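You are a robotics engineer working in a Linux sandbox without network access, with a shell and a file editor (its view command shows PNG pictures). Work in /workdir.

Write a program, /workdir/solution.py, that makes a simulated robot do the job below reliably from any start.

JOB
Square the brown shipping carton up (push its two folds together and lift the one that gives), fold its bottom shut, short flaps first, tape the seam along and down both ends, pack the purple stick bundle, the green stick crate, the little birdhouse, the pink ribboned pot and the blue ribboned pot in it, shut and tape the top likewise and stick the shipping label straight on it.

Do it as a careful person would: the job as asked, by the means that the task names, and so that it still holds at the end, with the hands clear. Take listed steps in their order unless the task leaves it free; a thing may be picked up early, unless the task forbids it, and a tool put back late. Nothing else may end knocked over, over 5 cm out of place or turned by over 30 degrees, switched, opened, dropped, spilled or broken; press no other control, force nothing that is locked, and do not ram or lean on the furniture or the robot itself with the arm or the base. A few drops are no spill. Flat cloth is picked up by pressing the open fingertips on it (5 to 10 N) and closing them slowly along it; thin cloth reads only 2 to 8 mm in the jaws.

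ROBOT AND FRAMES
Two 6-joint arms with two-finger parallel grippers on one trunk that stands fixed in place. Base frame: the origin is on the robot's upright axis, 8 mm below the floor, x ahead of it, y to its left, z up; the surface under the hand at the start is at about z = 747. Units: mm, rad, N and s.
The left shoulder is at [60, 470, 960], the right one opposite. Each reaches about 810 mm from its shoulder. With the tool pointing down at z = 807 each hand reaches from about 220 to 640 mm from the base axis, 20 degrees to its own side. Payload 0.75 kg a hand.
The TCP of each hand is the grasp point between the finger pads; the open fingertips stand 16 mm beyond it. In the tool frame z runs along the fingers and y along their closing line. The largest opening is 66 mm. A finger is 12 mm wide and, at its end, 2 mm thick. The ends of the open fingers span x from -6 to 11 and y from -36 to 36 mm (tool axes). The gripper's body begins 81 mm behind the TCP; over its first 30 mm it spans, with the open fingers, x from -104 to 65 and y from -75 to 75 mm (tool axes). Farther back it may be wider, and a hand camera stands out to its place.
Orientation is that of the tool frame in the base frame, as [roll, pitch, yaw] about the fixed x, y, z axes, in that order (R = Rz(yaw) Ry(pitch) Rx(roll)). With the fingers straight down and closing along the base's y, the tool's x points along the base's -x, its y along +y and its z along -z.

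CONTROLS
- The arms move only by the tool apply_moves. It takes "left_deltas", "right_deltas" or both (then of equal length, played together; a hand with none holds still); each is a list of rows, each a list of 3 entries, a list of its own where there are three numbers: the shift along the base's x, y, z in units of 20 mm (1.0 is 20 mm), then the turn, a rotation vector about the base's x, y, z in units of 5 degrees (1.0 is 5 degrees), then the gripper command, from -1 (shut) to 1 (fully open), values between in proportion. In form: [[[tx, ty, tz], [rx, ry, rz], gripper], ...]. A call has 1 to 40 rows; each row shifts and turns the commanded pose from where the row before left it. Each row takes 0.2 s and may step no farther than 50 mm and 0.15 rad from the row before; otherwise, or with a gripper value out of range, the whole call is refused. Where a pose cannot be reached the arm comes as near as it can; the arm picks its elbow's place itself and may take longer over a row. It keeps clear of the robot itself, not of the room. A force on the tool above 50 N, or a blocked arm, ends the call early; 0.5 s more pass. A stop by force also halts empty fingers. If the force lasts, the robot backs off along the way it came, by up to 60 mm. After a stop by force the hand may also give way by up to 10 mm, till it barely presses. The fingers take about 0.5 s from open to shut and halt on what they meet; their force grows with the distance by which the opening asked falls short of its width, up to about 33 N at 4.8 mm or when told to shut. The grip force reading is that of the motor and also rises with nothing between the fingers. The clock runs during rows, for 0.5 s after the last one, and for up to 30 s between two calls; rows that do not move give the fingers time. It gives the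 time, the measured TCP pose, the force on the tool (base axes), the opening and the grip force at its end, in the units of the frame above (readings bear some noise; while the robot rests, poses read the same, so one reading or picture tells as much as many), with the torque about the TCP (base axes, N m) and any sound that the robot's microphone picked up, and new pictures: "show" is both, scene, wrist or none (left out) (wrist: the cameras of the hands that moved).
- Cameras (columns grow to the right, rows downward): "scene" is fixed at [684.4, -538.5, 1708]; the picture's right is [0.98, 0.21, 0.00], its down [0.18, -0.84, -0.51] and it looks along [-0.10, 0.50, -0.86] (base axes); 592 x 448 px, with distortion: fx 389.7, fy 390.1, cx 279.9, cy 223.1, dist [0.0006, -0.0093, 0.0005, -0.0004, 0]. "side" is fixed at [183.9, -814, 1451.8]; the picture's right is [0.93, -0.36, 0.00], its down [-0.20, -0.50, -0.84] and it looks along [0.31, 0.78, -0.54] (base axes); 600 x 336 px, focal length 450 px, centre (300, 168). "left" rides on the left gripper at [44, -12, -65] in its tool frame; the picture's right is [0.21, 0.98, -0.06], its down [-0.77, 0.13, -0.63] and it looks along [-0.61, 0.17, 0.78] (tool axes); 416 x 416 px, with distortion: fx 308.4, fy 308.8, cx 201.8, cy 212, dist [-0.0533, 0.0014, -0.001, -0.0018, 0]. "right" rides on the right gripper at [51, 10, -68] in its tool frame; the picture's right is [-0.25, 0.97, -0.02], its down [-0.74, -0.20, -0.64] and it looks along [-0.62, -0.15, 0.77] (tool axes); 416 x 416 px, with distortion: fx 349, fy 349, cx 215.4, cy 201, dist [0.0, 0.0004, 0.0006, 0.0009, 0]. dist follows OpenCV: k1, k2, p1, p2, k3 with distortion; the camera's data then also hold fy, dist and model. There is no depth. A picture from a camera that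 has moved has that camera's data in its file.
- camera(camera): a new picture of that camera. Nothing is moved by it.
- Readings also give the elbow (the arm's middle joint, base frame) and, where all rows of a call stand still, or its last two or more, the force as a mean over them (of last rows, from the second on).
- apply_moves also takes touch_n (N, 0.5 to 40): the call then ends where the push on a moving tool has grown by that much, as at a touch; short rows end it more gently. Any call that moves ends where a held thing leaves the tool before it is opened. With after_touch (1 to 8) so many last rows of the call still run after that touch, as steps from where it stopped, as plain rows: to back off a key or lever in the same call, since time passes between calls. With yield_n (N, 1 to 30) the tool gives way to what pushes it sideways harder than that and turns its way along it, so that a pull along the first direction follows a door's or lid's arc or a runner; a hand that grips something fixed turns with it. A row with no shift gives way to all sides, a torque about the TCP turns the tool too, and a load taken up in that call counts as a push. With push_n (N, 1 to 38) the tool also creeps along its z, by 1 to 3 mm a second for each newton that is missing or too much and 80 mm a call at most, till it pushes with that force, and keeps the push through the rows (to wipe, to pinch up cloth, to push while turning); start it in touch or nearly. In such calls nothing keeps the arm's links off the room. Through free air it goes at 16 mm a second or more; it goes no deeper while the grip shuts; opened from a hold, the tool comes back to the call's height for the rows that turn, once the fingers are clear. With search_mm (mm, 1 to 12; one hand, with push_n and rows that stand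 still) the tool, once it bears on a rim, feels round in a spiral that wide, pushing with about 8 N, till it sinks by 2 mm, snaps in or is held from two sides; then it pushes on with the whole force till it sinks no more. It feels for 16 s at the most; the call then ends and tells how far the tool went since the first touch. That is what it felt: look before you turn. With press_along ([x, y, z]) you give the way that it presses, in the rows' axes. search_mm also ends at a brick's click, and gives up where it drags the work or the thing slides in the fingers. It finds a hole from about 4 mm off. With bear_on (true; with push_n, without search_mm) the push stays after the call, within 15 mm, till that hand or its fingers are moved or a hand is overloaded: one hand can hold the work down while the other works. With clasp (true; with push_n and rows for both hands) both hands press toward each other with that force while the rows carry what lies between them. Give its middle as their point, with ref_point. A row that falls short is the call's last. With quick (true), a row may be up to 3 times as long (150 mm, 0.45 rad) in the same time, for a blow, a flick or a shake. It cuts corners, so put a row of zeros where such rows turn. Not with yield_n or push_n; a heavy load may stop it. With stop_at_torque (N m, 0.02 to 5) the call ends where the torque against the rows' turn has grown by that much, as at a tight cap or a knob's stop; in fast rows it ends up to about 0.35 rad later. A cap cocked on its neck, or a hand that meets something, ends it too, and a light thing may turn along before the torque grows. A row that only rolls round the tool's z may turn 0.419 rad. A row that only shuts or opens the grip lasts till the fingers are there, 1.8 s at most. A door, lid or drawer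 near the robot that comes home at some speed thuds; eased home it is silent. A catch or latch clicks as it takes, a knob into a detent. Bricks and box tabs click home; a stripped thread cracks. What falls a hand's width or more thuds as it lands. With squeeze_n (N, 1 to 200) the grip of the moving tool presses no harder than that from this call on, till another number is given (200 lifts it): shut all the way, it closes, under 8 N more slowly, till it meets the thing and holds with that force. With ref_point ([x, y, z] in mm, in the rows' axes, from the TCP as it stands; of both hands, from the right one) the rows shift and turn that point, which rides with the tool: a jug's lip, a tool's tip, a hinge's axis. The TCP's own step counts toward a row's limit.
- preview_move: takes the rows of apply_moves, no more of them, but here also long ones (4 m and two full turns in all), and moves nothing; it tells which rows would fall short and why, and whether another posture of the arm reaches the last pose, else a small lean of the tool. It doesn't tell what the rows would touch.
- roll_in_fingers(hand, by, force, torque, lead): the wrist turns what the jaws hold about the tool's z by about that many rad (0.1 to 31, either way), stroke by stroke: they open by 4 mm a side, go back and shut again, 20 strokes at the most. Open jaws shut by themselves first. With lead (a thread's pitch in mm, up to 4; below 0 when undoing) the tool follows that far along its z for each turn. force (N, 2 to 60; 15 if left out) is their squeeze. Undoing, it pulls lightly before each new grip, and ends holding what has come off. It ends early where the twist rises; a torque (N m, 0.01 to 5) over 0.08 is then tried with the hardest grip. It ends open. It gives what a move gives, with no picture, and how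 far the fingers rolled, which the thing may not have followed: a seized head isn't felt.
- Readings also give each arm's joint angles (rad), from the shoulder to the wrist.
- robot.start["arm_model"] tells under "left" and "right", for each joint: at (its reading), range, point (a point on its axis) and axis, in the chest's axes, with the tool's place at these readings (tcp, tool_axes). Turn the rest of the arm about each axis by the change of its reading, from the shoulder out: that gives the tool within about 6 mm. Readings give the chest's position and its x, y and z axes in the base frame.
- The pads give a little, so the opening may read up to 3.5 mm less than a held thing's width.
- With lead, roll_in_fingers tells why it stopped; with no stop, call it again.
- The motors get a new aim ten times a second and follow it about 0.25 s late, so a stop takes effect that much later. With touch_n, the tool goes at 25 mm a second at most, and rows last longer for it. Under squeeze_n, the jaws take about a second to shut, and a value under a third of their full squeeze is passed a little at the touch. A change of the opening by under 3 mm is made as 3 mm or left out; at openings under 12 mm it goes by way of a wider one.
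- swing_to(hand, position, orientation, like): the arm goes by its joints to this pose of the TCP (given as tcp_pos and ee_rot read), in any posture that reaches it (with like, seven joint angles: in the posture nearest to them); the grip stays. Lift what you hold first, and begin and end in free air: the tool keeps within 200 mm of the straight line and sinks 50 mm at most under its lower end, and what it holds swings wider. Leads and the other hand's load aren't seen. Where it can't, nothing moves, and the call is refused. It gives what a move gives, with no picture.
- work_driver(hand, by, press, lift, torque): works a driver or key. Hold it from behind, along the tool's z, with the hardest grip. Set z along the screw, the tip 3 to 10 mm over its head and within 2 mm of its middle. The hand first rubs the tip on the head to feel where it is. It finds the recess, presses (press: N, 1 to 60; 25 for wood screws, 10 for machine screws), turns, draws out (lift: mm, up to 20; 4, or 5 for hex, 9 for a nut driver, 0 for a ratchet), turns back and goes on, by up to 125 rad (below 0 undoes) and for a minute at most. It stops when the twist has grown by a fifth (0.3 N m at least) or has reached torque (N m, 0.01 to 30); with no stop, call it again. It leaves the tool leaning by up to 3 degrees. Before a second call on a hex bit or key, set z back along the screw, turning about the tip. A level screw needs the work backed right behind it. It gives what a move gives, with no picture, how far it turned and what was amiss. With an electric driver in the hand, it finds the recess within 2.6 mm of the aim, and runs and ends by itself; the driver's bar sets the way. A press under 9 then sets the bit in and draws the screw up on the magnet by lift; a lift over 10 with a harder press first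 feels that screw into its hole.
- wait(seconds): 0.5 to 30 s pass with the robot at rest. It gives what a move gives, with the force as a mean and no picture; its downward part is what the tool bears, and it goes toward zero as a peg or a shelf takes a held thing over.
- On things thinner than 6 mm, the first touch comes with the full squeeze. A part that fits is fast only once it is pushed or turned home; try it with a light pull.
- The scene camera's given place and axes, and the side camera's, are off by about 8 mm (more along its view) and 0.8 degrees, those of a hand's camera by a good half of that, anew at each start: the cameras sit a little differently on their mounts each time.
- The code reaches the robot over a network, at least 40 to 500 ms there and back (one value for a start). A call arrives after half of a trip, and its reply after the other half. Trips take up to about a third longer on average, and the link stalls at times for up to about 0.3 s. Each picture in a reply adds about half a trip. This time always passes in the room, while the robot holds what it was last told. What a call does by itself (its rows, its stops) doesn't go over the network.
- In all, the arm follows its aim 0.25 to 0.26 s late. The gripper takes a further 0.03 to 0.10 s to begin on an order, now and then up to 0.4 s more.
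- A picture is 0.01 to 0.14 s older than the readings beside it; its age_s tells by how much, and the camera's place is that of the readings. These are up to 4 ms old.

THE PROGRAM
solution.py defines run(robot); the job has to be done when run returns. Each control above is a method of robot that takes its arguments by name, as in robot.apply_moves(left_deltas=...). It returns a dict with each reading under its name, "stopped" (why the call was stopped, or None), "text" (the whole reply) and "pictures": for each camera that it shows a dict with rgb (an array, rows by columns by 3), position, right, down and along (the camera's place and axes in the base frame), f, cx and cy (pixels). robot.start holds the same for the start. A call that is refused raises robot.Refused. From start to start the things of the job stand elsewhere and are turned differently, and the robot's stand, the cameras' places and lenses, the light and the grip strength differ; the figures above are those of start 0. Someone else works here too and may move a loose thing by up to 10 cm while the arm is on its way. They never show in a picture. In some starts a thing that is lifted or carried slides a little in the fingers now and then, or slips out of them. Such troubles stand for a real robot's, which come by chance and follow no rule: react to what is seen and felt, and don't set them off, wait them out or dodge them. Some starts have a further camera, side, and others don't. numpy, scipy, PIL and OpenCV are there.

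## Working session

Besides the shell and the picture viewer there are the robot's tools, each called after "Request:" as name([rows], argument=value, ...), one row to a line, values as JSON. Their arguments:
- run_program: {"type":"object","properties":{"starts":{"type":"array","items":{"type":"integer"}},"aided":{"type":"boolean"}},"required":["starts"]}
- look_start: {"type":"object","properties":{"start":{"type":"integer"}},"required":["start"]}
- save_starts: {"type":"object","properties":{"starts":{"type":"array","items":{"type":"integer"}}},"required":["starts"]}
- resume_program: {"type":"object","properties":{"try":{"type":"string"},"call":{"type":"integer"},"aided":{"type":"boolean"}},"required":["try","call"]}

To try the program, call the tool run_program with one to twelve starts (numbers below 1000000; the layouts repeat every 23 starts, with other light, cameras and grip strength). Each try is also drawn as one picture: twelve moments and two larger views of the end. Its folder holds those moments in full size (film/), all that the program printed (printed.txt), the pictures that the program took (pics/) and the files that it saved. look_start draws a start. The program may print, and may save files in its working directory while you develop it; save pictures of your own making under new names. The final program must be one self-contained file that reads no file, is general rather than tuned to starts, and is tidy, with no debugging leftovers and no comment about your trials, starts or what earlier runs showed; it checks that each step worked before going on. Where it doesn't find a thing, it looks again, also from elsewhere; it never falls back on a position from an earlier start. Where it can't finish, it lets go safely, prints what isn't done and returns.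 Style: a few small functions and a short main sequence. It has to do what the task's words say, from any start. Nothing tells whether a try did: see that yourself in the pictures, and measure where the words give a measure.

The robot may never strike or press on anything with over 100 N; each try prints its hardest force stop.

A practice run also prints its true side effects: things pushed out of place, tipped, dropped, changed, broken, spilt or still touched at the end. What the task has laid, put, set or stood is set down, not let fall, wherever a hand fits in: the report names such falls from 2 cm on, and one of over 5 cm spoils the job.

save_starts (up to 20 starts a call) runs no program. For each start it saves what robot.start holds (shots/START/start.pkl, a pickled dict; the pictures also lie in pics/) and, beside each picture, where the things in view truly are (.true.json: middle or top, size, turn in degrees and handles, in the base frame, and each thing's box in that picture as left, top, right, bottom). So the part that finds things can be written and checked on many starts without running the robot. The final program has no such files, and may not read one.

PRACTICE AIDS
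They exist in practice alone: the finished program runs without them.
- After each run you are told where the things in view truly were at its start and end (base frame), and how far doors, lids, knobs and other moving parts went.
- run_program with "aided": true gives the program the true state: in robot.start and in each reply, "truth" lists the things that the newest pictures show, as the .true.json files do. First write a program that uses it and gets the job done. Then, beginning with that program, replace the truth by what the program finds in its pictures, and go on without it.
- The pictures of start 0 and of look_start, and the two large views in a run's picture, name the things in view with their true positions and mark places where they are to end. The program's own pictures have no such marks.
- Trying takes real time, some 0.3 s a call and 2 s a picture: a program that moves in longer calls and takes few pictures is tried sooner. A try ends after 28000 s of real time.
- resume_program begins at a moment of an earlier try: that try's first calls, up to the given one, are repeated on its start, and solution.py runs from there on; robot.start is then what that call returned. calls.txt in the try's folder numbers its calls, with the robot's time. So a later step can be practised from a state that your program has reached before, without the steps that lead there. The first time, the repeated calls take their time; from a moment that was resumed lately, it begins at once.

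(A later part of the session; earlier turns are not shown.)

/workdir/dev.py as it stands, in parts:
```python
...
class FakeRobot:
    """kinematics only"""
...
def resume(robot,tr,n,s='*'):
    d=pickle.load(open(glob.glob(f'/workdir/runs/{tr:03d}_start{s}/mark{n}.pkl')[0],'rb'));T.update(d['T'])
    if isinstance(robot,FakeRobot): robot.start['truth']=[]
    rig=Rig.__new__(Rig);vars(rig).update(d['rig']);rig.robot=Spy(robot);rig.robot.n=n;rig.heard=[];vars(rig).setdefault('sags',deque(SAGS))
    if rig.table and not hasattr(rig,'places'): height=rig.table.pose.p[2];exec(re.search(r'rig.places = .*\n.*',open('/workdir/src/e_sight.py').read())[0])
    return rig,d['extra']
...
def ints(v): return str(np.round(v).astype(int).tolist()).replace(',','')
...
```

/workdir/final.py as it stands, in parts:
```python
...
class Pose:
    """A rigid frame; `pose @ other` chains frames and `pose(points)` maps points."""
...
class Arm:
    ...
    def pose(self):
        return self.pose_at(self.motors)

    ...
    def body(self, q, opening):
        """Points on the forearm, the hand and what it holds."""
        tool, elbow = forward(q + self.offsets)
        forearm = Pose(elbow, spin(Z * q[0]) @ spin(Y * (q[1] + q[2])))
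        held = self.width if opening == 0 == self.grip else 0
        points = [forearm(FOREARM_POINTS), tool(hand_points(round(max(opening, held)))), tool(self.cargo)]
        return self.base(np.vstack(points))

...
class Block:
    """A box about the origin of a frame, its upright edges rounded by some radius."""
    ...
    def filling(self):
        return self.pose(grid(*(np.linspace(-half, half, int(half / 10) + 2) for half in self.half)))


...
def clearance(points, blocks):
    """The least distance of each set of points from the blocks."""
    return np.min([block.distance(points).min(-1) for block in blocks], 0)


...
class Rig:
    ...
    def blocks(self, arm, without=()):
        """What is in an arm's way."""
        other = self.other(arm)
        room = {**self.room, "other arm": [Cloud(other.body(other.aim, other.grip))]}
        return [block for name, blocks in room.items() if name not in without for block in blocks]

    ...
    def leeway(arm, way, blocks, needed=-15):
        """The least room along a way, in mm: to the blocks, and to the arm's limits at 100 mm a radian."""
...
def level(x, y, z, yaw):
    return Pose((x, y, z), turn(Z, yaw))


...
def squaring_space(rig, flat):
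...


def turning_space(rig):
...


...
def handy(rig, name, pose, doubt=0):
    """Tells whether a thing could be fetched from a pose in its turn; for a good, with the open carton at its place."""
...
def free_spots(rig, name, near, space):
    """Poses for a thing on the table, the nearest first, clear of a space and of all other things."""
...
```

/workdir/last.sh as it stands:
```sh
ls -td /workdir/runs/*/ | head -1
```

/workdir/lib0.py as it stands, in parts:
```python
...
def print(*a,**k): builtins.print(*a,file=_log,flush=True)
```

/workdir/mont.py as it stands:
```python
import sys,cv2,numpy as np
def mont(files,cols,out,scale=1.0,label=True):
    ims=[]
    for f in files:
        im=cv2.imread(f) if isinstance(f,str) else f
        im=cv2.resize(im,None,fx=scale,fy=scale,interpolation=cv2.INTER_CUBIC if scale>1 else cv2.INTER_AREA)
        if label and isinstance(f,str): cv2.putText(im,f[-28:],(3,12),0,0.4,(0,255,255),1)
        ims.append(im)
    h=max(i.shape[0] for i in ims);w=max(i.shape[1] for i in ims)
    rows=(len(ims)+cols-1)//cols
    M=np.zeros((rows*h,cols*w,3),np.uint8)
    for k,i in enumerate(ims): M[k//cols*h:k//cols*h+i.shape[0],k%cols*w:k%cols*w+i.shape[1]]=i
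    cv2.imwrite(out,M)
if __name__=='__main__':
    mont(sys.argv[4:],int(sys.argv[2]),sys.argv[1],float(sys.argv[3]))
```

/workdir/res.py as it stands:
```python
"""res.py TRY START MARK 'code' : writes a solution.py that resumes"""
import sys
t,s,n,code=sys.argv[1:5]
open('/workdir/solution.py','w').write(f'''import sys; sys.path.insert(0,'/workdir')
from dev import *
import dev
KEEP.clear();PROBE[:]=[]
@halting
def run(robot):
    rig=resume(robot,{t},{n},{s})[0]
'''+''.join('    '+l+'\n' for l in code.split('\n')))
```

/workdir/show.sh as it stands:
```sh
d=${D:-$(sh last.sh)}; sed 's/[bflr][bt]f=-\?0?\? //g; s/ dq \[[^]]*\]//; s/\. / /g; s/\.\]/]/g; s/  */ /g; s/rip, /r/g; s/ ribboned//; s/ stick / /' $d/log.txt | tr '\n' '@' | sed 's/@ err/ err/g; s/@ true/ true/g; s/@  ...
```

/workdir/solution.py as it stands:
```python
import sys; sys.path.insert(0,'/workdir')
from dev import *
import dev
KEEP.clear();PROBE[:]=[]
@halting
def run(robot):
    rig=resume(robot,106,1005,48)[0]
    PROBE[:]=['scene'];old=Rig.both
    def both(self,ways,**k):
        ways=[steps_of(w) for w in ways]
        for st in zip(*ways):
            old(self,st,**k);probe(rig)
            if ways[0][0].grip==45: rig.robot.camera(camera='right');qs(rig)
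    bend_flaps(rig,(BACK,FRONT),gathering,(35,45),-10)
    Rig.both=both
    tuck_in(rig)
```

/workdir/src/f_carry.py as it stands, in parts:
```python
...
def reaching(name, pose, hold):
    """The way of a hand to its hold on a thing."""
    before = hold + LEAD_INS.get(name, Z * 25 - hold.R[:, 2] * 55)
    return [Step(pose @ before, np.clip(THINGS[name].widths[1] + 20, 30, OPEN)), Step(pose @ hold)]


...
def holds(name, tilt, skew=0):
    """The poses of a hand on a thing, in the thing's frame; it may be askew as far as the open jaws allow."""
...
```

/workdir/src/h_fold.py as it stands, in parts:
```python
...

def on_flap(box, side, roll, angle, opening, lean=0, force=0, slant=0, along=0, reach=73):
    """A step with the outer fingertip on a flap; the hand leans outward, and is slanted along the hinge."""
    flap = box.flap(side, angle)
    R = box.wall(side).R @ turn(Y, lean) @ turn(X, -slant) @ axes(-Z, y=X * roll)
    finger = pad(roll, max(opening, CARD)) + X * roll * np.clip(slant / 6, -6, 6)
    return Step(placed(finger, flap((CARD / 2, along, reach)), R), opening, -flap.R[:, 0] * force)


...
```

```bash
cd /workdir && sh show.sh | cut -c1-260 | sed 's/bbf.*rbf=90?* //'; python3 mont.py tmp/a.png 5 0.8 $(ls runs/113_start48/pics/*right.png | tail -n +1 | tail -n 12 | head -n 12 | tail -n 10 | head -5)
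```

```text
1015 near 0.91
1037 box [371 -41 790] moved [1 0] -0 shear 0 [-3 -40 -8 -37] 0.94 4 true lsr=7 btf=-9 ltf=-37 ftf=-6 rtf=-38 bw=92 walls off [2 -2 0] [-1 1 0] [0 -2 0] [2 1 0]
1047 near 0.91
## 1049 [431, 22, 785] -47.0 90 dl=-0? lsr=7? btf=-9 ftf=-6 ltf=-37 rtf=-38 bw=92? err [ 0 -1 -0] [ 0 -1 -0] [44.8, 44.8]
 q [ -63 16 89 -2 75 -110] [ 35 36 55 0 88 -11]
## 1052 [431, 22, 785] -47.0 90 dl=-0? lsr=7? btf=-9? ftf=-6 ltf=-37 rtf=-38 bw=92? err [-2 0 -0] [-0 -0 -1] [44.8, 44.8]
 q [ -63 20 95 -2 65 -110] [ 35 38 63 0 79 -11]
## 1055 [431, 22, 785] -47.0 90 dl=-0? lsr=7? btf=-9 ftf=-6 ltf=-33 rtf=-34 bw=92? err [-1 2 0] [-1 -1 0] [45.1, 44.8]
 q [ -62 24 88 -2 69 -109] [38 37 64 0 79 -8]
## 1058 [431, 22, 785] -47.0 90 dl=-0? lsr=7? btf=-9 ftf=-6 ltf=-14 rtf=-28 bw=92 err [-0 3 -1] [ 2 -3 1] [45.1, 45.1]
 q [ -61 27 77 -2 75 -108] [40 36 62 0 82 -5]
## 1061 [431, 22, 786] -47.0 90 dl=-0? lsr=7? btf=-9 ftf=-6 ltf=-14 rtf=-28 bw=92? err [ 0 2 -0] [ 0 -1 1] [45.1, 44.8]
 q [ -61 27 77 -2 75 -108] [40 36 62 0 82 -5]
## 1064 [445, 7, 785] -47.0 90 dl=-0? lsr=7? btf=-9 ftf=-6 ltf=-12 rtf=-28 bw=92? err [3 3 0] [-1 1 4] [3.1, 0.0]
 q [ -61 27 77 -2 75 -108] [40 36 62 0 82 -5]
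## 1067 [445, 7, 785] -47.0 90 dl=-0? lsr=7? btf=-9 ftf=-6 ltf=-12 rtf=-28 bw=92? err [3 3 0] [-1 1 4] [3.1, 0.0]
 q [ -61 27 77 -2 75 -108] [40 36 62 0 82 -5]
## 1070 [445, 7, 785] -47.0 90 dl=-0? lsr=7? btf=-9 ftf=-6 ltf=-12 rtf=-28 bw=92? err [3 3 0] [-1 1 4] [3.1, 0.0]
 q [ -61 27 77 -2 75 -108] [40 36 62 0 82 -5]
## 1073 [445, 7, 785] -47.0 90 dl=-0? lsr=7? btf=-9 ftf=-6 ltf=-12 rtf=-28 bw=92? err [3 3 0] [-1 1 4] [3.1, 0.0]
 q [ -61 27 77 -2 75 -108] [40 36 62 0 82 -5]
 pinch 3.1 0.0
HALT Trouble('the fingers missed a short flap') [16, 16, 114, 23]
```

View /workdir/tmp/a.png

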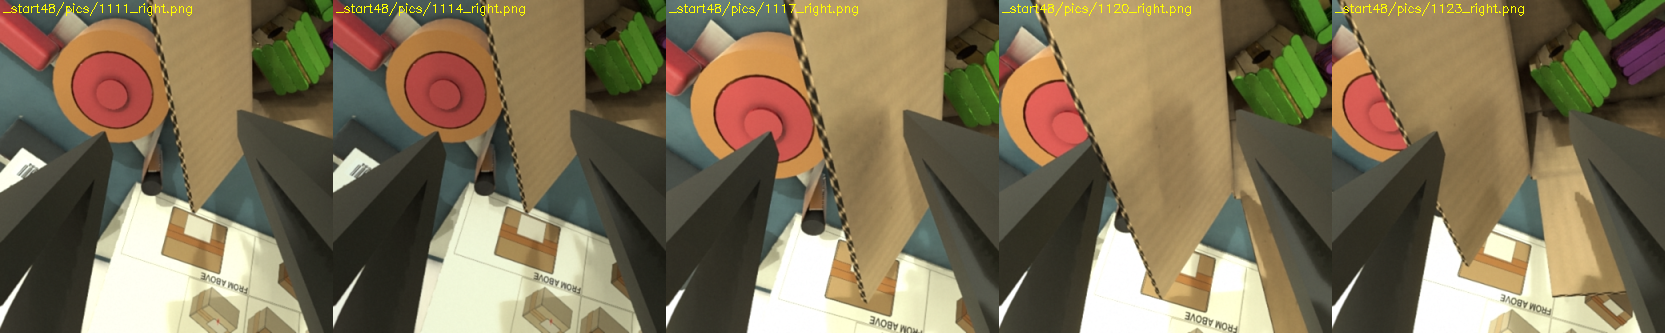

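```bash
cd /workdir && sed -i 's/along=0, reach=73)/along=0, reach=66)/' src/h_fold.py && sed -n '/^def carry_carton/,$p' src/g_square.py; sed -n '/mark 444/,/mark 5.. 5/p' runs/106_start48/log.txt | cut -c1-160; grep -h 'topple' runs/106_*/log.txt runs/094*/log.txt | awk '{printf $3" "}'; cat src/l_clear.py
```

```text
def carry_carton(rig, arm, way, end):
    expect(arm.width > 1, "the fingers missed the carton's flap")
    arm.held, rig.bound_for = "carton", end
    rig.go(arm, way, speed=70, rate=25)
    arm.held, rig.carton, rig.room["carton"] = None, end, end.bulk()


def place_for(rig, box):
    return rig.places.upright if box.lower.any() else rig.places.upturned


def stand_up(rig, leaving=()):
    """Stands the lying carton at its place; the right hand, if it holds it, leaves by this way."""
    left, right = rig.arms
    box = rig.carton
    if box.pose.R[2, 2] > 0.5:
        return
    place = place_for(rig, box)
    take, carry, leave = way = rig.choose(left, (upending(box, place, *style) for style in product((-15, -30, 0, -45), (60, 30), ROLLS)),
                                          ["carton"], 10)
    reach_carton(rig, {left: way})
    rig.go(left, take, speed=60);log(rig.robot.n,'flap',left.width)
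    rig.go(right, leaving, speed=50)
    park(rig, right)
    carry_carton(rig, left, carry, box.but(pose=place, shear=box.shear / 2))
    rig.go(left, leave, speed=70)
    see_carton(rig, rig.carton, rig.arms, (box.shear != 0, 1, 1, 1, 1))


def toppling(box, place, pitch):
    """The way of a hand that takes the upturned carton by the end of a flap it stands on, lays it down and leaves."""
    grip = placed(TIP, vec(-HALF_WIDTH, -91, 24 - FLAP_END), turn(X, -pitch) @ axes(Y, y=-X))
    return [[Step(box.pose @ (grip + vec(0, -55, 110)), 30), box.pose @ (grip + -Y * 50)],
            [Step(box.pose @ grip, None, box.pose.R @ Y * 3), SHUTTING, box.pose @ grip],
            [pose @ grip for pose in carried(box, place)],
            [Step(place @ (grip + -X * 6), 16), None, None, place @ (grip + vec(-6, -65, 15))]]


def lying_down(rig):
    """The carton on its side, open toward the robot, and its pose there as seen from its other end."""
    return Carton(rig.places.lying, lower=SHUT), rig.places.lying @ Pose(R=turn(Y, 180))


def lay_down(rig):
    """Lays the upturned carton on its side with the right hand; returns the way by which that hand can leave it."""
    left, right = rig.arms
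    box, (lying, toppled) = rig.carton, lying_down(rig)
    bear, lift = rig.choose(left, (pressing(box.pose((-60, 30, LID)), 30, 22, box.pose.yaw + 90, *style)
                                   for style in product((30, 15), ROLLS)), ["carton", "other arm"])
    near, take, lay, leave = rig.choose(right, (toppling(box, toppled, pitch) for pitch in (32, 38, 26)),
                                        ["carton", "table", "other arm"], 10)
    reach_carton(rig, {right: [near, take, lay, leave], left: [bear, lift]})
    rig.go(left, bear, speed=60)
    rig.go(right, near)
    rig.settle(right)
    braced(rig, right, take, speed=35);log(rig.robot.n,'topple',right.width)
    rig.go(left, lift)
    park(rig, left)
    carry_carton(rig, right, lay, lying)
    return leave


def turn_over(rig):
    stand_up(rig, () if rig.carton.lower.any() else lay_down(rig))
== mark 444 4 shutting and taping its bottom 310s clock 966
451 near 0.96
461 topple 0.0
TROUBLE the fingers missed the carton's flap ['turn_over174', 'lay_down169', 'carry_carton112', 'expect23']
== mark 464 trouble
490 box [397 -13 874] moved [-6 26] -0 shear 0 [90 89 88 90] 0.96 4
     true bbf=90 lbf=90 fbf=90 rbf=90 lsr=7 bw=92 walls off [3 0 0] [-3 6 0] [-1 1 0] [1 3 0]
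501 near 0.96
510 topple 2.4
516 near 0.91
517 flap 3.8
534 box [368 -41 790] moved [-10 7] 0 shear 0 [1 6 3 13] 0.97 4
     true bbf=90 lbf=90 fbf=90 rbf=90 lsr=7 rtf=9 bw=92 walls off [1 0 0] [-3 4 0] [-1 1 0] [-1 2 0]
== mark 534 5 turning it over 163s clock 1184
2.3 0.0 2.4 0.0 2.4 2.3 2.4 2.6 2.3 2.4 2.5 2.5 2.4 2.4 2.4 2.7 2.4 2.5 2.6 

# ---------------------------------------------------------------- making room

SQUARING_SPOTS = grid((430, 450, 465), range(-40, 121, 20), (-12, -6, 0))


def swept(rig, ways, blocks=()):
    """The points low over the table that hands on these ways and these blocks take up."""
    points = np.vstack([step.to(hand_points(30)) for step in steps_of(ways) if step.to] + [block.filling() for block in blocks])
    return points[points[:, 2] < rig.table.pose.p[2] + 80]


def passage(box, end):
    return [box.but(pose=pose).bulk()[0] for pose in carried(box, end)]


def squaring_space(rig, flat):
    return swept(rig, squaring(flat), solids("flat carton", flat) + passage(opened(flat), rig.places.upturned))


def turning_space(rig):
    upturned, (lying, toppled) = Carton(rig.places.upturned, upper=SHUT), lying_down(rig)
    return swept(rig, toppling(upturned, toppled, 32), passage(upturned, toppled) + passage(lying, rig.places.upright))


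def roomy(rig, arm, name, pose, hold):
    return rig.leeway(arm, reaching(name, pose, hold), rig.blocks(arm, (name, "other arm"))) > -2


def handy(rig, name, pose, doubt=0):
    """Tells whether a thing could be fetched from a pose in its turn; for a good, with the open carton at its place."""
    if name not in GOODS:
        return all(roomy(rig, rig.right, name, pose, GUN_GRIP @ Pose(R=turn(Z, skew))) for skew in (-doubt - 4, 0, doubt + 4))
    before = list(GOODS)[:list(GOODS).index(name) + 1]
    blocks = rig.blocks(rig.left, ("flat carton", "other arm", *before)) + Carton(rig.places.upright, 0, [SPREAD - 12] * 4, SHUT).bulk()
    return any(access(rig, arm, name, pose, tilt, blocks) > doubt / 2 - 1 for tilt, arm in product(TILTS[:5], rig.arms))


def in_the_way(rig, space):
    return [name for name in (*GOODS, "tape gun") if clearance(space, rig.room[name]) < 12]


def free_spots(rig, name, near, space):
    """Poses for a thing on the table, the nearest first, clear of a space and of all other things."""
    others = rig.blocks(rig.left, (name, "table", "other arm"))
    shifts = 70 * np.sinh(np.linspace(-2.45, 2.45, 41))
    for *shift, arc in sorted(grid(shifts, shifts, shifts[8:33:2]), key=np.linalg.norm):
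        pose = level(*near.p + (*shift, 0), near.yaw + 0.6 * arc)
        blocks = solids(name, pose)
        if (rig.table.distance(blocks[0].outline(0)).max() < -10
                and clearance(np.vstack([block.filling() for block in blocks]), others) > (22 if name in GOODS else 8)
                and clearance(space, blocks) > 20 and handy(rig, name, pose, 6)):
            yield pose


def put_back(rig, arm, near, space):
    """Sets down what a hand holds at the nearest free spot to a pose."""
    for spot in free_spots(rig, arm.held, near, space):
        if roomy(rig, arm, arm.held, spot, arm.hold):
            log('back',ints((spot.p-near.p)[:2]),round((spot@near.inv).yaw))
            return set_down(rig, arm, spot)
    raise Trouble(f"the {arm.held} finds no room on the table")


def put_aside(rig, name, space):
    """Moves a thing to the nearest free spot; tells whether a hand could do that."""
    grips = [(arm, hold) for skew, tilt, arm in product(SKEWS, TILTS, rig.arms)
             for hold in holds(name, tilt, skew) if roomy(rig, arm, name, rig.things[name], hold)]
    for spot in free_spots(rig, name, rig.things[name], space) if grips else ():
        for arm in rig.arms:
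            fitting = [hold for hand, hold in grips if hand is arm and roomy(rig, arm, name, spot, hold)]
            if fitting:
                log('aside',name,arm.name,ints(rig.things[name].p[:2]),'to',ints(spot.p[:2]),round(spot.yaw-rig.things[name].yaw))
                pick_up(rig, arm, name, fitting)
                hoist(rig, arm)
                set_down(rig, arm, spot)
                park(rig, arm)
                return True
    return False


def make_room(rig):
    """Moves aside what is in the way or hard to fetch, having chosen where the carton is to be squared."""
    def bother(flat):
        moves = sum(1 if name in GOODS else 2.5 for name in in_the_way(rig, squaring_space(rig, flat)))
        return 150 * moves + apart(flat, rig.things["flat carton"])

    flat = rig.flat_place = min((level(x, y, rig.table.pose.p[2], yaw) for x, y, yaw in SQUARING_SPOTS), key=bother);log('flat to',ints(flat.p),round(flat.yaw))
    gun_path = Block(rig.places.upright @ Pose((0, -50, 8)), (60, 480, 40))
    space = np.vstack([squaring_space(rig, flat), turning_space(rig), gun_path.filling()])
    if "tape gun" in in_the_way(rig, squaring_space(rig, flat)) or not handy(rig, "tape gun", rig.things["tape gun"]):
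        expect(put_aside(rig, "tape gun", squaring_space(rig, flat)), "the tape gun is in the way")
    for _ in range(9):
        awkward = [name for name in GOODS if name in in_the_way(rig, space) or not handy(rig, name, rig.things[name])]
        if not awkward:
            return
        if not any(put_aside(rig, name, space) for name in awkward):
            space = np.vstack([space, Block(rig.things[awkward[0]], (130, 130, 60)).filling()]);log('stuck',awkward)
    raise Trouble("the table is too crowded")


def drawing(rig, arm, spot, start, goal):
    """The way of a hand that bears on a spot of the carton and draws it from one pose to another."""
    def way(slant, roll):
        bear, lift = pressing(start(spot), 50, 7, 120 * arm.side, slant, roll)
        return [bear, [carried_along(bear[-1], motion) for motion in motions], carried_along(lift, motions[-1])]

    motions = [start.toward(goal, part) @ start.inv for part in (0.5, 1)]
    return rig.choose(arm, (way(*style) for style in product((0, 15, 30), ROLLS)), ("flat carton", "carton", "table", "other arm"))


def slide_flat(rig, goal):
    def plan(flat):
        return {arm: drawing(rig, arm, (30, 130 * arm.side - 85, 2 * CARD), flat, goal) for arm in rig.arms}

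    for _ in range(4):
        if apart(rig.things["flat carton"], goal) < 12:
            return
        rig.move(approach(rig, "flat carton", plan), speed=50)
        remember(rig, "flat carton", goal)
        see(rig, "flat carton", [view for arm in rig.arms for view in overlook(rig, arm, goal((0, 100 * arm.side - 85, 0)))])
    raise Trouble("the flat carton does not slide")
```

```bash
cd /workdir && python3 res.py 106 48 444 "PROBE[:]=['right','scene'];stepwise();lay_down(rig)"
```

```text
(no output)
```

Request:
resume_program(try="113_start48", call=444, aided=true)

```text
start 48: the program ran to its end; ended at 1024 s after 39 calls; force stops 0; side effects: pc carton front top is still touched; pc carton right top is still touched; picture: runs/114_start48/film.png
truly, at the start (base frame, mm): brown shipping carton middle [280.0, 204.0, 735.0], turned -79.0 degrees; purple stick bundle middle [250.0, 453.0, 745.0], turned 4.0 degrees; brown shipping carton inside top [237.0, 195.0, 821.0], turned -79.0 degrees; green stick crate middle [447.0, 301.0, 749.0], turned 70.0 degrees; little birdhouse middle [378.0, 403.0, 764.0], turned 108.0 degrees; pink ribboned pot middle [431.0, 450.0, 763.0], turned 63.0 degrees; blue ribboned pot middle [526.0, 440.0, 763.0], turned -73.0 degrees; shipping label middle [713.0, -205.0, 808.0], turned -102.0 degrees; brown shipping carton back wall middle [314.0, 37.0, 744.0], turned to 178.0 degrees (shut 90.0, open 0.0); brown shipping carton back bottom flap middle [222.0, 19.0, 744.0], turned to 0.0 degrees (shut 90.0, open 0.0); brown shipping carton back top flap middle [406.0, 55.0, 744.0], turned to 0.0 degrees (shut 90.0, open 0.0); brown shipping carton left wall middle [274.0, 238.0, 742.0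], turned to 2.0 degrees (shut 90.0, open 0.0); brown shipping carton left bottom flap middle [185.0, 220.0, 742.0], turned to 0.0 degrees (shut 90.0, open 0.0); brown shipping carton front top flap middle [372.0, 222.0, 735.0], turned to 0.0 degrees (shut 90.0, open 0.0); brown shipping carton left top flap middle [362.0, 256.0, 742.0], turned to 0.0 degrees (shut 90.0, open 0.0); red tape gun middle [437.0, -189.0, 762.0], turned 89.0 degrees
truly, at the end (base frame, mm): brown shipping carton middle [394.0, -6.0, 909.0], turned -90.0 degrees; purple stick bundle middle [250.0, 453.0, 745.0], turned 4.0 degrees; brown shipping carton inside top [436.0, -6.0, 822.0], turned -90.0 degrees; green stick crate middle [501.0, 302.0, 749.0], turned 119.0 degrees; little birdhouse middle [378.0, 403.0, 764.0], turned 108.0 degrees; pink ribboned pot middle [431.0, 450.0, 763.0], turned 63.0 degrees; blue ribboned pot middle [526.0, 440.0, 763.0], turned -73.0 degrees; shipping label middle [713.0, -205.0, 808.0], turned -102.0 degrees; brown shipping carton right top flap middle [304.0, -115.0, 824.0], turned to 21.3 degrees (shut 90.0, open 0.0); brown shipping carton front top flap middle [300.0, -5.0, 911.0], turned to 1.3 degrees (shut 90.0, open 0.0); brown shipping carton front bottom flap middle [443.0, -6.0, 865.0], turned to 90.2 degrees (shut 90.0, open 0.0); brown shipping carton back top flap middle [296.0, -12.0, 739.0], turned to 0.8 degrees (shut 90.0, open 0.0); brown shipping carton back bottom flap middle [441.0, -12.0, 778.0], turned to 90.2 degrees (shut 90.0, open 0.0); brown shipping carton back wall middle [390.0, -12.0, 736.0], turned to 92.3 degrees (shut 90.0, open 0.0); brown shipping carton left top flap middle [302.0, 113.0, 824.0], turned to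 0.0 degrees (shut 90.0, open 0.0); brown shipping carton left bottom flap middle [439.0, 70.0, 823.0], turned to 89.9 degrees (shut 90.0, open 0.0)
truly, parts that move: brown shipping carton back wall turns from 90 (shut) to 0 (open) degrees: 178 at the start, 90.2 to 178 on the way, 92.3 at the end; brown shipping carton back bottom flap turns from 90 (shut) to 0 (open) degrees: 0 at the start, -4 to 90.3 on the way, 90.2 at the end; brown shipping carton back top flap turns from 90 (shut) to 0 (open) degrees: 0 at the start, -1.1 to 3 on the way, 0.8 at the end; brown shipping carton left wall turns from 90 (shut) to 0 (open) degrees: 2 at the start, 2 to 89.8 on the way, 87.7 at the end; brown shipping carton left bottom flap turns from 90 (shut) to 0 (open) degrees: 0 at the start, 0 to 96 on the way, 89.9 at the end; brown shipping carton front top flap turns from 90 (shut) to 0 (open) degrees: 0 at the start, 0 to 4 on the way, 1.3 at the end; brown shipping carton left top flap turns from 90 (shut) to 0 (open) degrees: 0 at the start, 0 to 0 on the way, 0 at the end; light switch rocker turns from -7 (shut) to 7 (open) degrees: 7 at the start, 7 to 7 on the way, 7 at the end
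```

```bash
cd /workdir && sh show.sh | cut -c1-260 | sed 's/bbf.*rbf=90?* //'; python3 mont.py tmp/a.png 4 1 $(ls runs/114_start48/pics/*right.png | tail -n 7 | sed -n '1p;2p;3p;7p')
```

```text
454 near 0.97
## 461 [335, -95, 869] -48.0 90 lsr=7? rtf=23 bw=92 err [ 1 3 -8] [ 2 -5 -1] [29.7, 29.7] err F [-1 0 23] [21 -1 -10]
## 464 [335, -95, 869] -48.0 90 lsr=7? rtf=23 bw=92 err [ 1 3 -7] [ 2 -5 -1] [29.7, 29.7] err F [9 -19 28] [20 0 -11]
## 467 [334, -95, 869] -48.0 90 lsr=7? rtf=22 bw=92 err [ 0 3 -7] [ 2 -4 -0] [29.7, 2.4] err F [7 -17 27] [20 0 -5]
## 470 [334, -95, 869] -48.0 90 lsr=7? rtf=22 bw=92 err [ 0 3 -7] [ 2 -4 -0] [29.7, 2.4] err F [8 -17 27] [20 0 -6]
## 473 [334, -95, 869] -48.0 90 lsr=7? rtf=22 bw=92 err [ 0 3 -7] [ 2 -4 -0] [29.7, 2.4] err F [7 -17 27] [20 0 -5]
## 476 [334, -95, 869] -48.0 90 lsr=7? rtf=22 bw=92 err [ 0 3 -7] [ 2 -4 -0] [29.7, 2.4] err F [7 -17 28] [21 1 -6]
## 479 [334, -95, 869] -48.0 90 lsr=7? rtf=22 bw=92 err [ 0 3 -7] [ 2 -4 -0] [29.7, 2.4] err F [8 -16 27] [12 -1 -4]
479 topple 2.4
```

View /workdir/tmp/a.png

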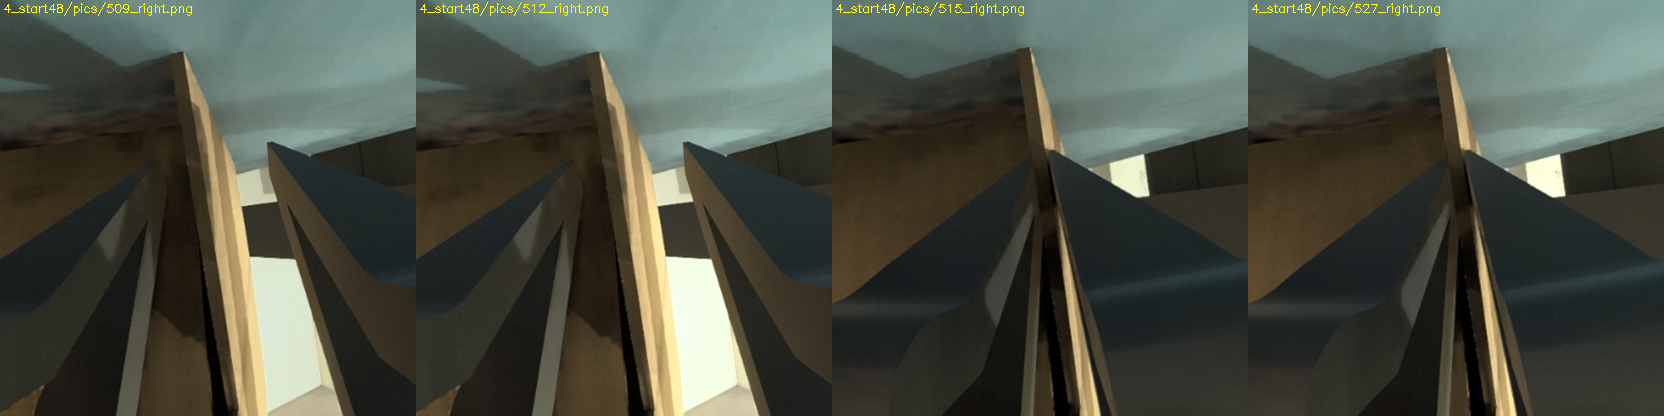

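```bash
cd /workdir && cat src/j_pack.py; cat runs/106_start55/log.txt | cut -c1-150 | head -24; cat an25.py | cut -c1-250; ls runs/106_start55/film | head -1
```

```text
# ---------------------------------------------------------------- packing

Berth = namedtuple("Berth", "arm tilt pose room points")
FLOOR = -RIM + CARD / 2


def berths(rig, box, name, gone):
    """Where in the carton a good could be set down, by which arm and with which tilt of the hand."""
    block, found = THINGS[name].blocks[0], []
    spots = grid(np.linspace(-48, 48, 9), np.linspace(-84, 84, 15), (FLOOR,))
    lining = box.but(pose=Pose()).lining()
    for arm, tilt in product(rig.arms, TILTS):
        leeway = access(rig, arm, name, rig.things[name], tilt, rig.blocks(arm, (name, "other arm", *gone))) + 7
        grip = holding(name, tilt)
        shape = np.vstack([block.outline(-0.5), grip(hand_points(2 * block.half[1] + 12))])
        lowest = shape[np.argsort(shape[:, 2])[:70]]
        for R in [turn(Z, yaw) for yaw in range(0, 360, 15)] if leeway > 2 else ():
            wrists = box.pose(spots + R @ grip(-Z * HAND)) + Z * 100 - arm.mount
            room = np.minimum((REACH - np.linalg.norm(wrists, axis=1)) * 0.7, leeway)
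            room = np.minimum(room, clearance(spots[:, None] + shape @ R.T, lining))
            found += [Berth(arm, tilt, Pose(spots[k], R), room[k], spots[k] + lowest @ R.T)
                      for k in np.flatnonzero(room > 2)]
    return found


def arranged(options, placed_last, gap, chance):
    """A berth for each good in turn such that all keep this gap, or None."""
    left = {}
    for name, spots in options.items():
        room = clearance(np.array([spot.points for spot in spots]), placed_last) if placed_last else [gap] * len(spots)
        left[name] = [spot for spot, space in zip(spots, room) if min(space, spot.room) >= gap]
        if not left[name]:
            return None
    if not left:
        return {}
    name = next(iter(left))
    spots = left.pop(name)
    for k in chance.permutation(len(spots))[:3 + len(left)]:
        rest = arranged(left, solids(name, spots[k].pose), gap, chance)
        if rest is not None:
            return {name: spots[k], **rest}
    return None


def stowage(rig, box):
    """The roomiest berths for the goods on the table, beside those that are packed."""
    names = [name for name in GOODS if name not in rig.packed]
    options = {name: berths(rig, box, name, names[:k]) for k, name in enumerate(names)}
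    packed = [block for item in rig.packed.items() for block in solids(*item)]
    for gap in np.arange(12, 1, -0.5) if all(options.values()) else ():
        plan = arranged(options, packed, gap, np.random.default_rng(int(2 * gap)))
        if plan is not None:
            log('stowage',gap,*[f'{b.arm.name[0]}{b.tilt}{ints([*b.pose.p[:2],b.pose.yaw])}' for b in plan.values()])
            return plan
    raise Trouble("the goods find no room in the carton")


def stow(rig, name, berth):
    arm = berth.arm
    pick_up(rig, arm, name, holds(name, berth.tilt))
    hoist(rig, arm)
    down = rig.carton.pose @ berth.pose @ holding(name, berth.tilt)
    above = down + Z * 185 + 40 * unit((arm.mount - down.p) * (X + Y))
    rig.travel({arm: [above, down + Z * 100, down]})
    rig.go(arm, down + Z * 100)
    rig.settle(arm)
    rig.go(arm, down + Z * 15, speed=80)
    rig.packed[name] = rig.carton.pose.inv @ lower(rig, arm, down, 12)
    rig.go(arm, down + Z * 100, above, speed=80);stowed_log(rig,arm,name)


def spread_flaps(rig):
    """Bends the flaps outward, out of the hands' way."""
    for sides, slants in (((LEFT, RIGHT), SLANTS), ((BACK, FRONT), (38, 45))):
        if rig.carton.upper[list(sides)].max() > SPREAD + 15:
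            bend_flaps(rig, sides, spreading, slants, SPREAD)


def pack(rig):
    spread_flaps(rig)
    for name in GOODS:
        if name not in rig.packed:
            see(rig, name)
    for name, berth in stowage(rig, rig.carton).items():
        park(rig, rig.other(berth.arm))
        stow(rig, name, berth)
        see_carton(rig, rig.carton, rig.arms)
cal 6234 10927 0.26 [-0.7  0.   0.   1.1  0.8  0.4] [-0.1  0.7 -0.5 -0.7  2.5 -1.4]
148 saw flat carton [422 -78 738] 10 0.99 err [0 0]
148 saw tape gun [461 -439 767] -18 0.97 err [0 0]
148 saw label [707 -434 813] -8 0.82 err [-4 -1 -1]
148 saw purple stick bundle [647 -131 738] 3 0.86 err [-1 -1]
148 saw green stick crate [444 121 738] 41 0.93 err [2 0]
148 saw little birdhouse [477 276 738] -3 0.93 err [1 0]
148 saw pink ribboned pot [344 119 738] 0 0.95 err [1 2]
148 saw blue ribboned pot [617 174 738] 0 0.92 err [2 -1]
== mark 148 0 finding the things 275s clock 380
flat to [430 -40 738] 0
aside green stick crate left [444 121] to [444 188] 0
152 saw green stick crate [445 120 738] 41 0.91 err [2 0]
   closer 0.90 [ 0.6 -0.3]
   lag [-0.9 -0.4  0.2] centred 0.3
167 grip green stick crate left 46.8
176 saw green stick crate [444 186 738] 40 0.91 err [2 0]
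aside pink ribboned pot left [344 119] to [318 175] 0
181 saw pink ribboned pot [344 118 738] 1 0.91 err [1 1]
   closer 0.89 [ 0.6 -0.6]
   lag [1.2 1.1 2.7] centred -1.7
   unsettled 195 left [2 -1 2] [1 -2 4 0 -3] [-3 -1 2 4 1] [0 2 -3 0 0] [1 -1 -3 -1 0]
196 grip pink ribboned pot left 50.0
208 saw pink ribboned pot [316 176 738] 0 0.91 err [1 2]
from an21 import *
blind()
for s in sys.argv[1:]:
    rig=stocked(s);rig.heard=[];rig.sags=deque(SAGS);rig.bound_for=None;height=rig.table.pose.p[2];exec(re.search(r'rig.places = .*\n.*',open('/workdir/src/e_sight.py').read())[0]);rig.gun_home=rig.things['tape gun']
    o=[];dev.log=lambda *a:o.append(' '.join(map(str,a))) if not {'grip','flap','topple','   roller','   pinch','   end','tints','   miss','   closer 1.00','   peeled','   on lid'}&set(map(str,a[:2])) else 0
    dev.break_open=lambda rig,flat,h:rig.both(squeezing(flat,BREAKING)) or True
    def prep(rig):
        g=make_room(rig);sv=dev.overlook;dev.overlook=lambda *a:(remember(rig,'flat carton',g),sv(*a))[1];slide_flat(rig,g);dev.overlook=sv
    for what,step in JOB[1:int(os.environ.get('N',99))]:
        t=time.time()
        try: step(rig);time.time()-t>8 and o.append('<%s %.0f>'%(step.__name__,time.time()-t))
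        except Trouble as e: o.append('TROUBLE %s %s'%(e,[l.name+str(l.lineno) for l in traceback.extract_tb(e.__traceback__)][1:]));break
    print(s,'; '.join(o).replace('   views ','v').replace(' ribboned','').replace(' stick',''),flush=True)
00_0s.png
```

View /workdir/runs/106_start55/film/00_0s.png

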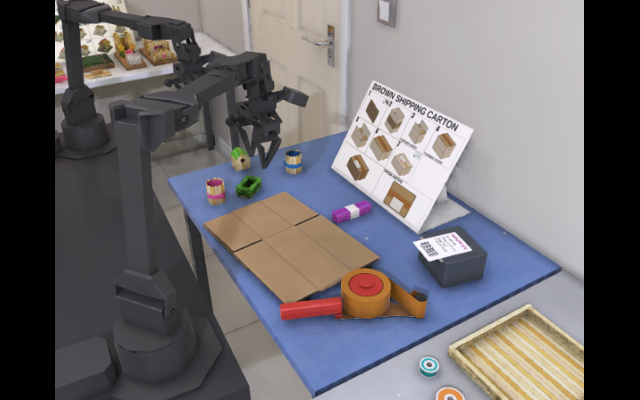

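```bash
cd /workdir && grep -E 'stuck|aside|TROUBLE' runs/106_start55/log.txt | head -8 | cut -c1-150; cat an21.py | head -20 | cut -c1-250; grep -n '^TILTS\|^SKEWS\|^GOODS' -A2 src/*.py | cut -c1-200; cat > an35.py <<'E'
from dev import *
rig=resume(FakeRobot(9),106,148,55)[0];left,right=rig.arms;name='purple stick bundle';P=rig.things[name]
flat=level(430,-40,738,0)
gun_path = Block(rig.places.upright @ Pose((0, -50, 8)), (60, 480, 40))
S=[squaring_space(rig, flat), turning_space(rig), gun_path.filling()]
print([clearance(s,rig.room[name]) for s in S],handy(rig,name,P))
for tilt in TILTS:
  print(tilt,[[round(max(-99,rig.leeway(right, reaching(name, P, hold), rig.blocks(right, (name, "other arm"))))) for hold in holds(name,tilt,skew)] for skew in SKEWS])
import itertools
print([ints([*s.p[:2],s.yaw]) for s in itertools.islice(free_spots(rig,name,P,np.vstack(S)),8)])
E
python3 an35.py
```

```text
aside green stick crate left [444 121] to [444 188] 0
aside pink ribboned pot left [344 119] to [318 175] 0
stuck ['purple stick bundle']
stuck ['purple stick bundle']
stuck ['purple stick bundle']
stuck ['purple stick bundle']
stuck ['purple stick bundle']
stuck ['purple stick bundle']
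from an18 import *
import dev
def stocked(s,again=False):
    f=f'/workdir/tmp/rig{s}.pkl'
    if again or not os.path.exists(f):
        d=load(s);T.clear();T.update(d['T']);rig=setup(FakeRobot(0));T.clear();T.update(d['T']);rig.left,rig.right=rig.arms=d['arms']
        for a in rig.arms: a.unload()
        chart_table(rig,d['V'],d['spots']);rig.robot=None;pickle.dump(rig,open(f,'wb'))
    rig=pickle.load(open(f,'rb'));rig.robot=Spy(FakeRobot(0));return rig
def ortho(V,z,k=2.5):
    P=grid(np.arange(900,100,-k),np.arange(620,-620,-k),(z,)).reshape(int(800/k),-1,3);tot=0;W=1e-9
    for v in V:
        m=v.project(P).astype(np.float32);w=cv2.remap(np.float32(classified(v)!=SHADES.index('dark')),m,None,cv2.INTER_LINEAR)*((v.pose.p[2]-z)/np.linalg.norm(v.pose.p-P,axis=-1))**40
        tot=tot+cv2.remap(v.rgb,m,None,cv2.INTER_LINEAR)/v.camera.grey*48*w[...,None];W=W+w
    return (tot/W[...,None]).clip(0,255).astype(np.uint8)
def px(p,k=2.5): return ((vec(620,900)-np.asarray(p)[...,1::-1])/k).astype(np.int32)
def draw(im,blocks,c):
    for b in blocks: cv2.polylines(im,[cv2.convexHull(px(b.outline(-1,1)))],True,c)
if __name__=='__main__':
  for s in sys.argv[1:]:
src/f_carry.py:6:TILTS, SKEWS = (0, 15, -15, 30, -30, 42, -42, 52, -52), (0, 7, -7, 15, -15, 30, -30)
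src/f_carry.py-7-# The height at which each good is held, and the turn after which it can be held alike.
src/f_carry.py:8:GOODS = {"purple stick bundle": (21, 180), "green stick crate": (27, 180), "little birdhouse": (42, 90),
src/f_carry.py-9-         "pink ribboned pot": (48, 20), "blue ribboned pot": (48, 20)}
src/f_carry.py-10-GUN_GRIP = placed(TIP, vec(-31, -17, -6), axes(-Z, X))
[np.float64(24.767146756687314), np.float64(76.89020642714901), np.float64(56.60016712216467)] False
0 [[-99, -99], [-99, -99], [-99, -99], [-99, -99], [-99, -99], [-99, -99], [-99, -99]]
15 [[-99, -99], [-99, -99], [-99, -99], [-99, -99], [-99, -99], [-99, -99], [-99, -99]]
-15 [[-99, -99], [-99, -99], [-99, -99], [-99, -99], [-99, -99], [-99, -99], [-99, -99]]
30 [[-99, -2], [-99, 0], [-99, -9], [-99, 0], [-99, -99], [-99, -6], [-99, -99]]
-30 [[-2, -99], [0, -99], [-9, -99], [0, -99], [-99, -99], [0, -99], [-99, -99]]
42 [[-99, -1], [-99, -1], [-99, -1], [-99, -1], [-99, -5], [-99, -1], [-99, -99]]
-42 [[-1, -99], [-1, -99], [-1, -99], [-1, -99], [-5, -99], [-1, -99], [-99, -99]]
52 [[-99, -10], [-99, -10], [-99, -10], [-99, -10], [-99, -10], [-99, -10], [-99, -99]]
-52 [[-3, -99], [-3, -99], [-3, -99], [-3, -99], [-4, -99], [-3, -99], [-99, -99]]
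['[503 182 -31]', '[538 182 90]', '[553 224 14]', '[553 224 51]', '[553 224 90]', '[611 271 3]', '[611 271 -7]', '[611 271 14]']
```

```bash
cd /workdir && grep stowage runs/106_start48/log.txt | cut -c1-60; grep -h "robot's body" runs/*/log.txt | cut -c1-140 | tail -8; cat > an35.py <<'E'
from dev import *
for m in (634,697):
  rig=resume(FakeRobot(2),106,m,48)[0];left,right=rig.arms;name='purple stick bundle';P=rig.things[name]
  print(P.p,P.yaw,left.base.p,left.pose.p,np.degrees(left.motors))
  for tilt in TILTS[:5]:
    print(tilt,[{k:round(max(-99,rig.leeway(left, reaching(name, P, hold), rig.room[k]))) for k in ('stand','table')} for hold in holds(name,tilt)])
E
python3 an35.py
```

```text
stowage 7.5 l0[0 36 -90] l-30[24 -60 -60] l-15[48 48 0] l-30
stowage 6.0 l0[0 48 -60] l-30[-24 -48 -120] l-42[36 -72 -60]
stowage 6.0 l-15[12 24 -60] l-30[-24 -36 -150] l42[36 -72 12
  ~ 626 left hand out of reach, approached as far as the arm can: row 3 (row 3: the arm would meet the robot's body; short by 12.0 mm and 0.
  ~ 627 left hand out of reach, approached as far as the arm can: row 1 (row 1: the arm would meet the robot's body; short by 7.0 mm and 0.0
  ~ 632 left hand out of reach, approached as far as the arm can: row 1 (row 1: the arm would meet the robot's body; short by 9.0 mm and 0.0
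  ~ 689 left hand out of reach, approached as far as the arm can: row 3 (row 3: the arm would meet the robot's body; short by 10.0 mm and 0.
  ~ 690 left hand out of reach, approached as far as the arm can: row 1 (row 1: the arm would meet the robot's body; short by 6.0 mm and 0.0
  ~ 695 left hand out of reach, approached as far as the arm can: row 1 (row 1: the arm would meet the robot's body; short by 8.0 mm and 0.0
  ~ 286 left hand out of reach, approached as far as the arm can: row 40 (row 40: the arm would meet the robot's body; short by 7.0 mm and 0
REFUSED swing_to it found no way there; nothing moved [  79.6   30.9    0.   122.9 -144.1   62.2   83.3] [array([  79.5,   30.7,    0. ,  12
[250.6 453.5 737.6] 4.528526425335546 [ 60.  469.4 959.9] [247.4 452.9 813.8] [ -4.5  -6.7 153.2  -1.7  33.5 168.4]
0 [{'stand': 4, 'table': 5}, {'stand': 8, 'table': 5}]
15 [{'stand': 28, 'table': 2}, {'stand': -9, 'table': 2}]
-15 [{'stand': -13, 'table': 2}, {'stand': -1, 'table': -1}]
30 [{'stand': 30, 'table': 0}, {'stand': -47, 'table': -2}]
-30 [{'stand': -31, 'table': -3}, {'stand': -4, 'table': -4}]
[250.2 453.8 737.6] 4.810946937038925 [ 60.  469.4 959.9] [248.2 454.4 812.8] [ -4.   -6.4 153.2  -1.8  33.1 168.5]
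0 [{'stand': 4, 'table': 5}, {'stand': 8, 'table': 5}]
15 [{'stand': 28, 'table': 2}, {'stand': -9, 'table': 2}]
-15 [{'stand': -13, 'table': 2}, {'stand': -1, 'table': -1}]
30 [{'stand': 30, 'table': 0}, {'stand': -47, 'table': -2}]
-30 [{'stand': -31, 'table': -3}, {'stand': -4, 'table': -4}]
```

```bash
cd /workdir && cat > an35.py <<'E'
from dev import *
rig=resume(FakeRobot(2),106,634,48)[0];left,right=rig.arms
P=left.body(left.motors,50);r=np.linalg.norm((P-left.mount)[:,:2],axis=1);k=np.argsort(r)[:8];print(r[k],P[k])
E
python3 an35.py; sed -n 266,300p src/e_sight.py; grep -n -B1 -A12 '^def park' src/d_camera.py
```

```text
[36.7 37.2 52.2 52.6 69.9 70.1 70.7 71.1] [[  83.9  497.9 1225.8]
 [  79.1  438.1 1226. ]
 [ 105.1  496.2 1193.7]
 [ 100.4  436.4 1193.8]
 [ 125.4  494.7 1253.5]
 [ 120.7  434.9 1253.6]
 [ 126.4  494.4 1161.6]
 [ 121.6  434.6 1161.7]]
def chart_table(rig, views, spots):
    for arm in rig.arms:
        balance(arm.camera, views)
    ahead = Pose((430, 0, 740))
    flat, fit = locate(views, "flat carton", ahead, Block(ahead, (700, 1000, 300)), 4)
    expect(fit > 0.85, "the flat carton is not to be seen")
    rig.table, height = table_top(views, flat), flat.p[2]
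    rig.room = {"table": [Block(Pose((500, 0, height - 50)), (2000, 2000, 100))],
                "stand": [Block(Pose((0, 0, 735)), (360, 1400, 200))], "board": [leaning_board(views, spots, height)]}
    for name, thing in THINGS.items():
        pose, fit = locate(views, name, Pose(rig.table.pose.p + Z * thing.height), rig.table);seen_log(rig,name,pose,fit)
        remember(rig, name, pose)
        if fit < 0.7:
            see(rig, name)
    rig.places = Places(level(380, -28, height + FLAP_END, 33), Pose((400, -13, height + HALF_WIDTH + CARD / 2), turn(Y, -90)),
                        level(378, -48, height + LID, 44))
    rig.gun_home = rig.things["tape gun"]
65-
66:def park(rig, *arms):
67-    rig.travel({arm: [Step(Pose((290, 430 * arm.side, 1080), DOWN), arm.idle_grip)] for arm in arms})
68-
69-
70-def matched(views):
71-    """Pairs of pixels that seem to show the same spot, and the views that they lie in."""
72-    sift, features = cv2.SIFT_create(700, contrastThreshold=0.02, enable_precise_upscale=True), []
73-    for k, view in enumerate(views):
74-        keys, looks = sift.detectAndCompute(view.rgb, None)
75-        if len(keys) > 10:
76-            features.append((k, np.array([key.pt for key in keys]), np.sqrt(looks / looks.sum(1, keepdims=True))))
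77-    pixels, owners = [], []
78-    for (a, at_a, looks_a), (b, at_b, looks_b) in combinations(features, 2):
```

```bash
cd /workdir && sed -i 's/P=left.body(left.motors,50);/P=left.body(left.motors,50);P=P[P[:,2]<1000];/' an35.py && python3 an35.py; grep -n -A22 '^def finger_points' src/b_shapes.py | cut -c1-200
```

```text
[ 76.6  77.   82.5  82.9  94.9  95.1 101.6 101.9] [[136.6 469.5 916.7]
 [137.  469.5 957.7]
 [138.5 444.6 916.7]
 [138.9 444.6 957.7]
 [140.4 419.7 916.7]
 [140.7 419.7 957.7]
 [161.6 471.4 916.5]
 [161.9 471.4 957.5]]
57:def finger_points(opening, side):
58-    widths = [(z, np.interp(z, (-48, 16), (27, 6)), np.interp(z, (-48, 16), (26, 3))) for z in (16, 6, -6, -20, -34, -48, -65)]
59-    return np.vstack([grid((-half, 0, half), side * (opening / 2 + vec(0, thick)), (z,)) for z, half, thick in widths])
60-
61-
62-@lru_cache
63-def hand_points(opening):
64-    """Points on the fingers, their rail, both cameras and the wrist, in the tool frame."""
65-    parts = [grid((-18, 22), np.linspace(-76, 76, 7), (-81, -103)), grid((50, 65), (-18, 18), (-75, -95)),
66-             grid((-60, -85, -110), (-25, 0, 25), (-102, -143)), grid((-35, 0, 35), (-35, 0, 35), (-130, -165, -200))]
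67-    return np.vstack(parts + [finger_points(opening, side) for side in (1, -1)])
68-
69-
70-class Carton:
71-    """The tube about its middle: x to the back wall, y to the left one, z to the upper flaps.
72-
73-    Shear and flap angles are in degrees; a flap counts inward from the plane of its wall."""
74-
75-    def __init__(self, pose, shear=0, upper=(0, 0, 0, 0), lower=(0, 0, 0, 0)):
76-        self.pose, self.shear, self.upper, self.lower = pose, shear, np.array(upper, float), np.array(lower, float)
77-
78-    def but(self, **changes):
79-        return Carton(**{**vars(self), **changes})
```

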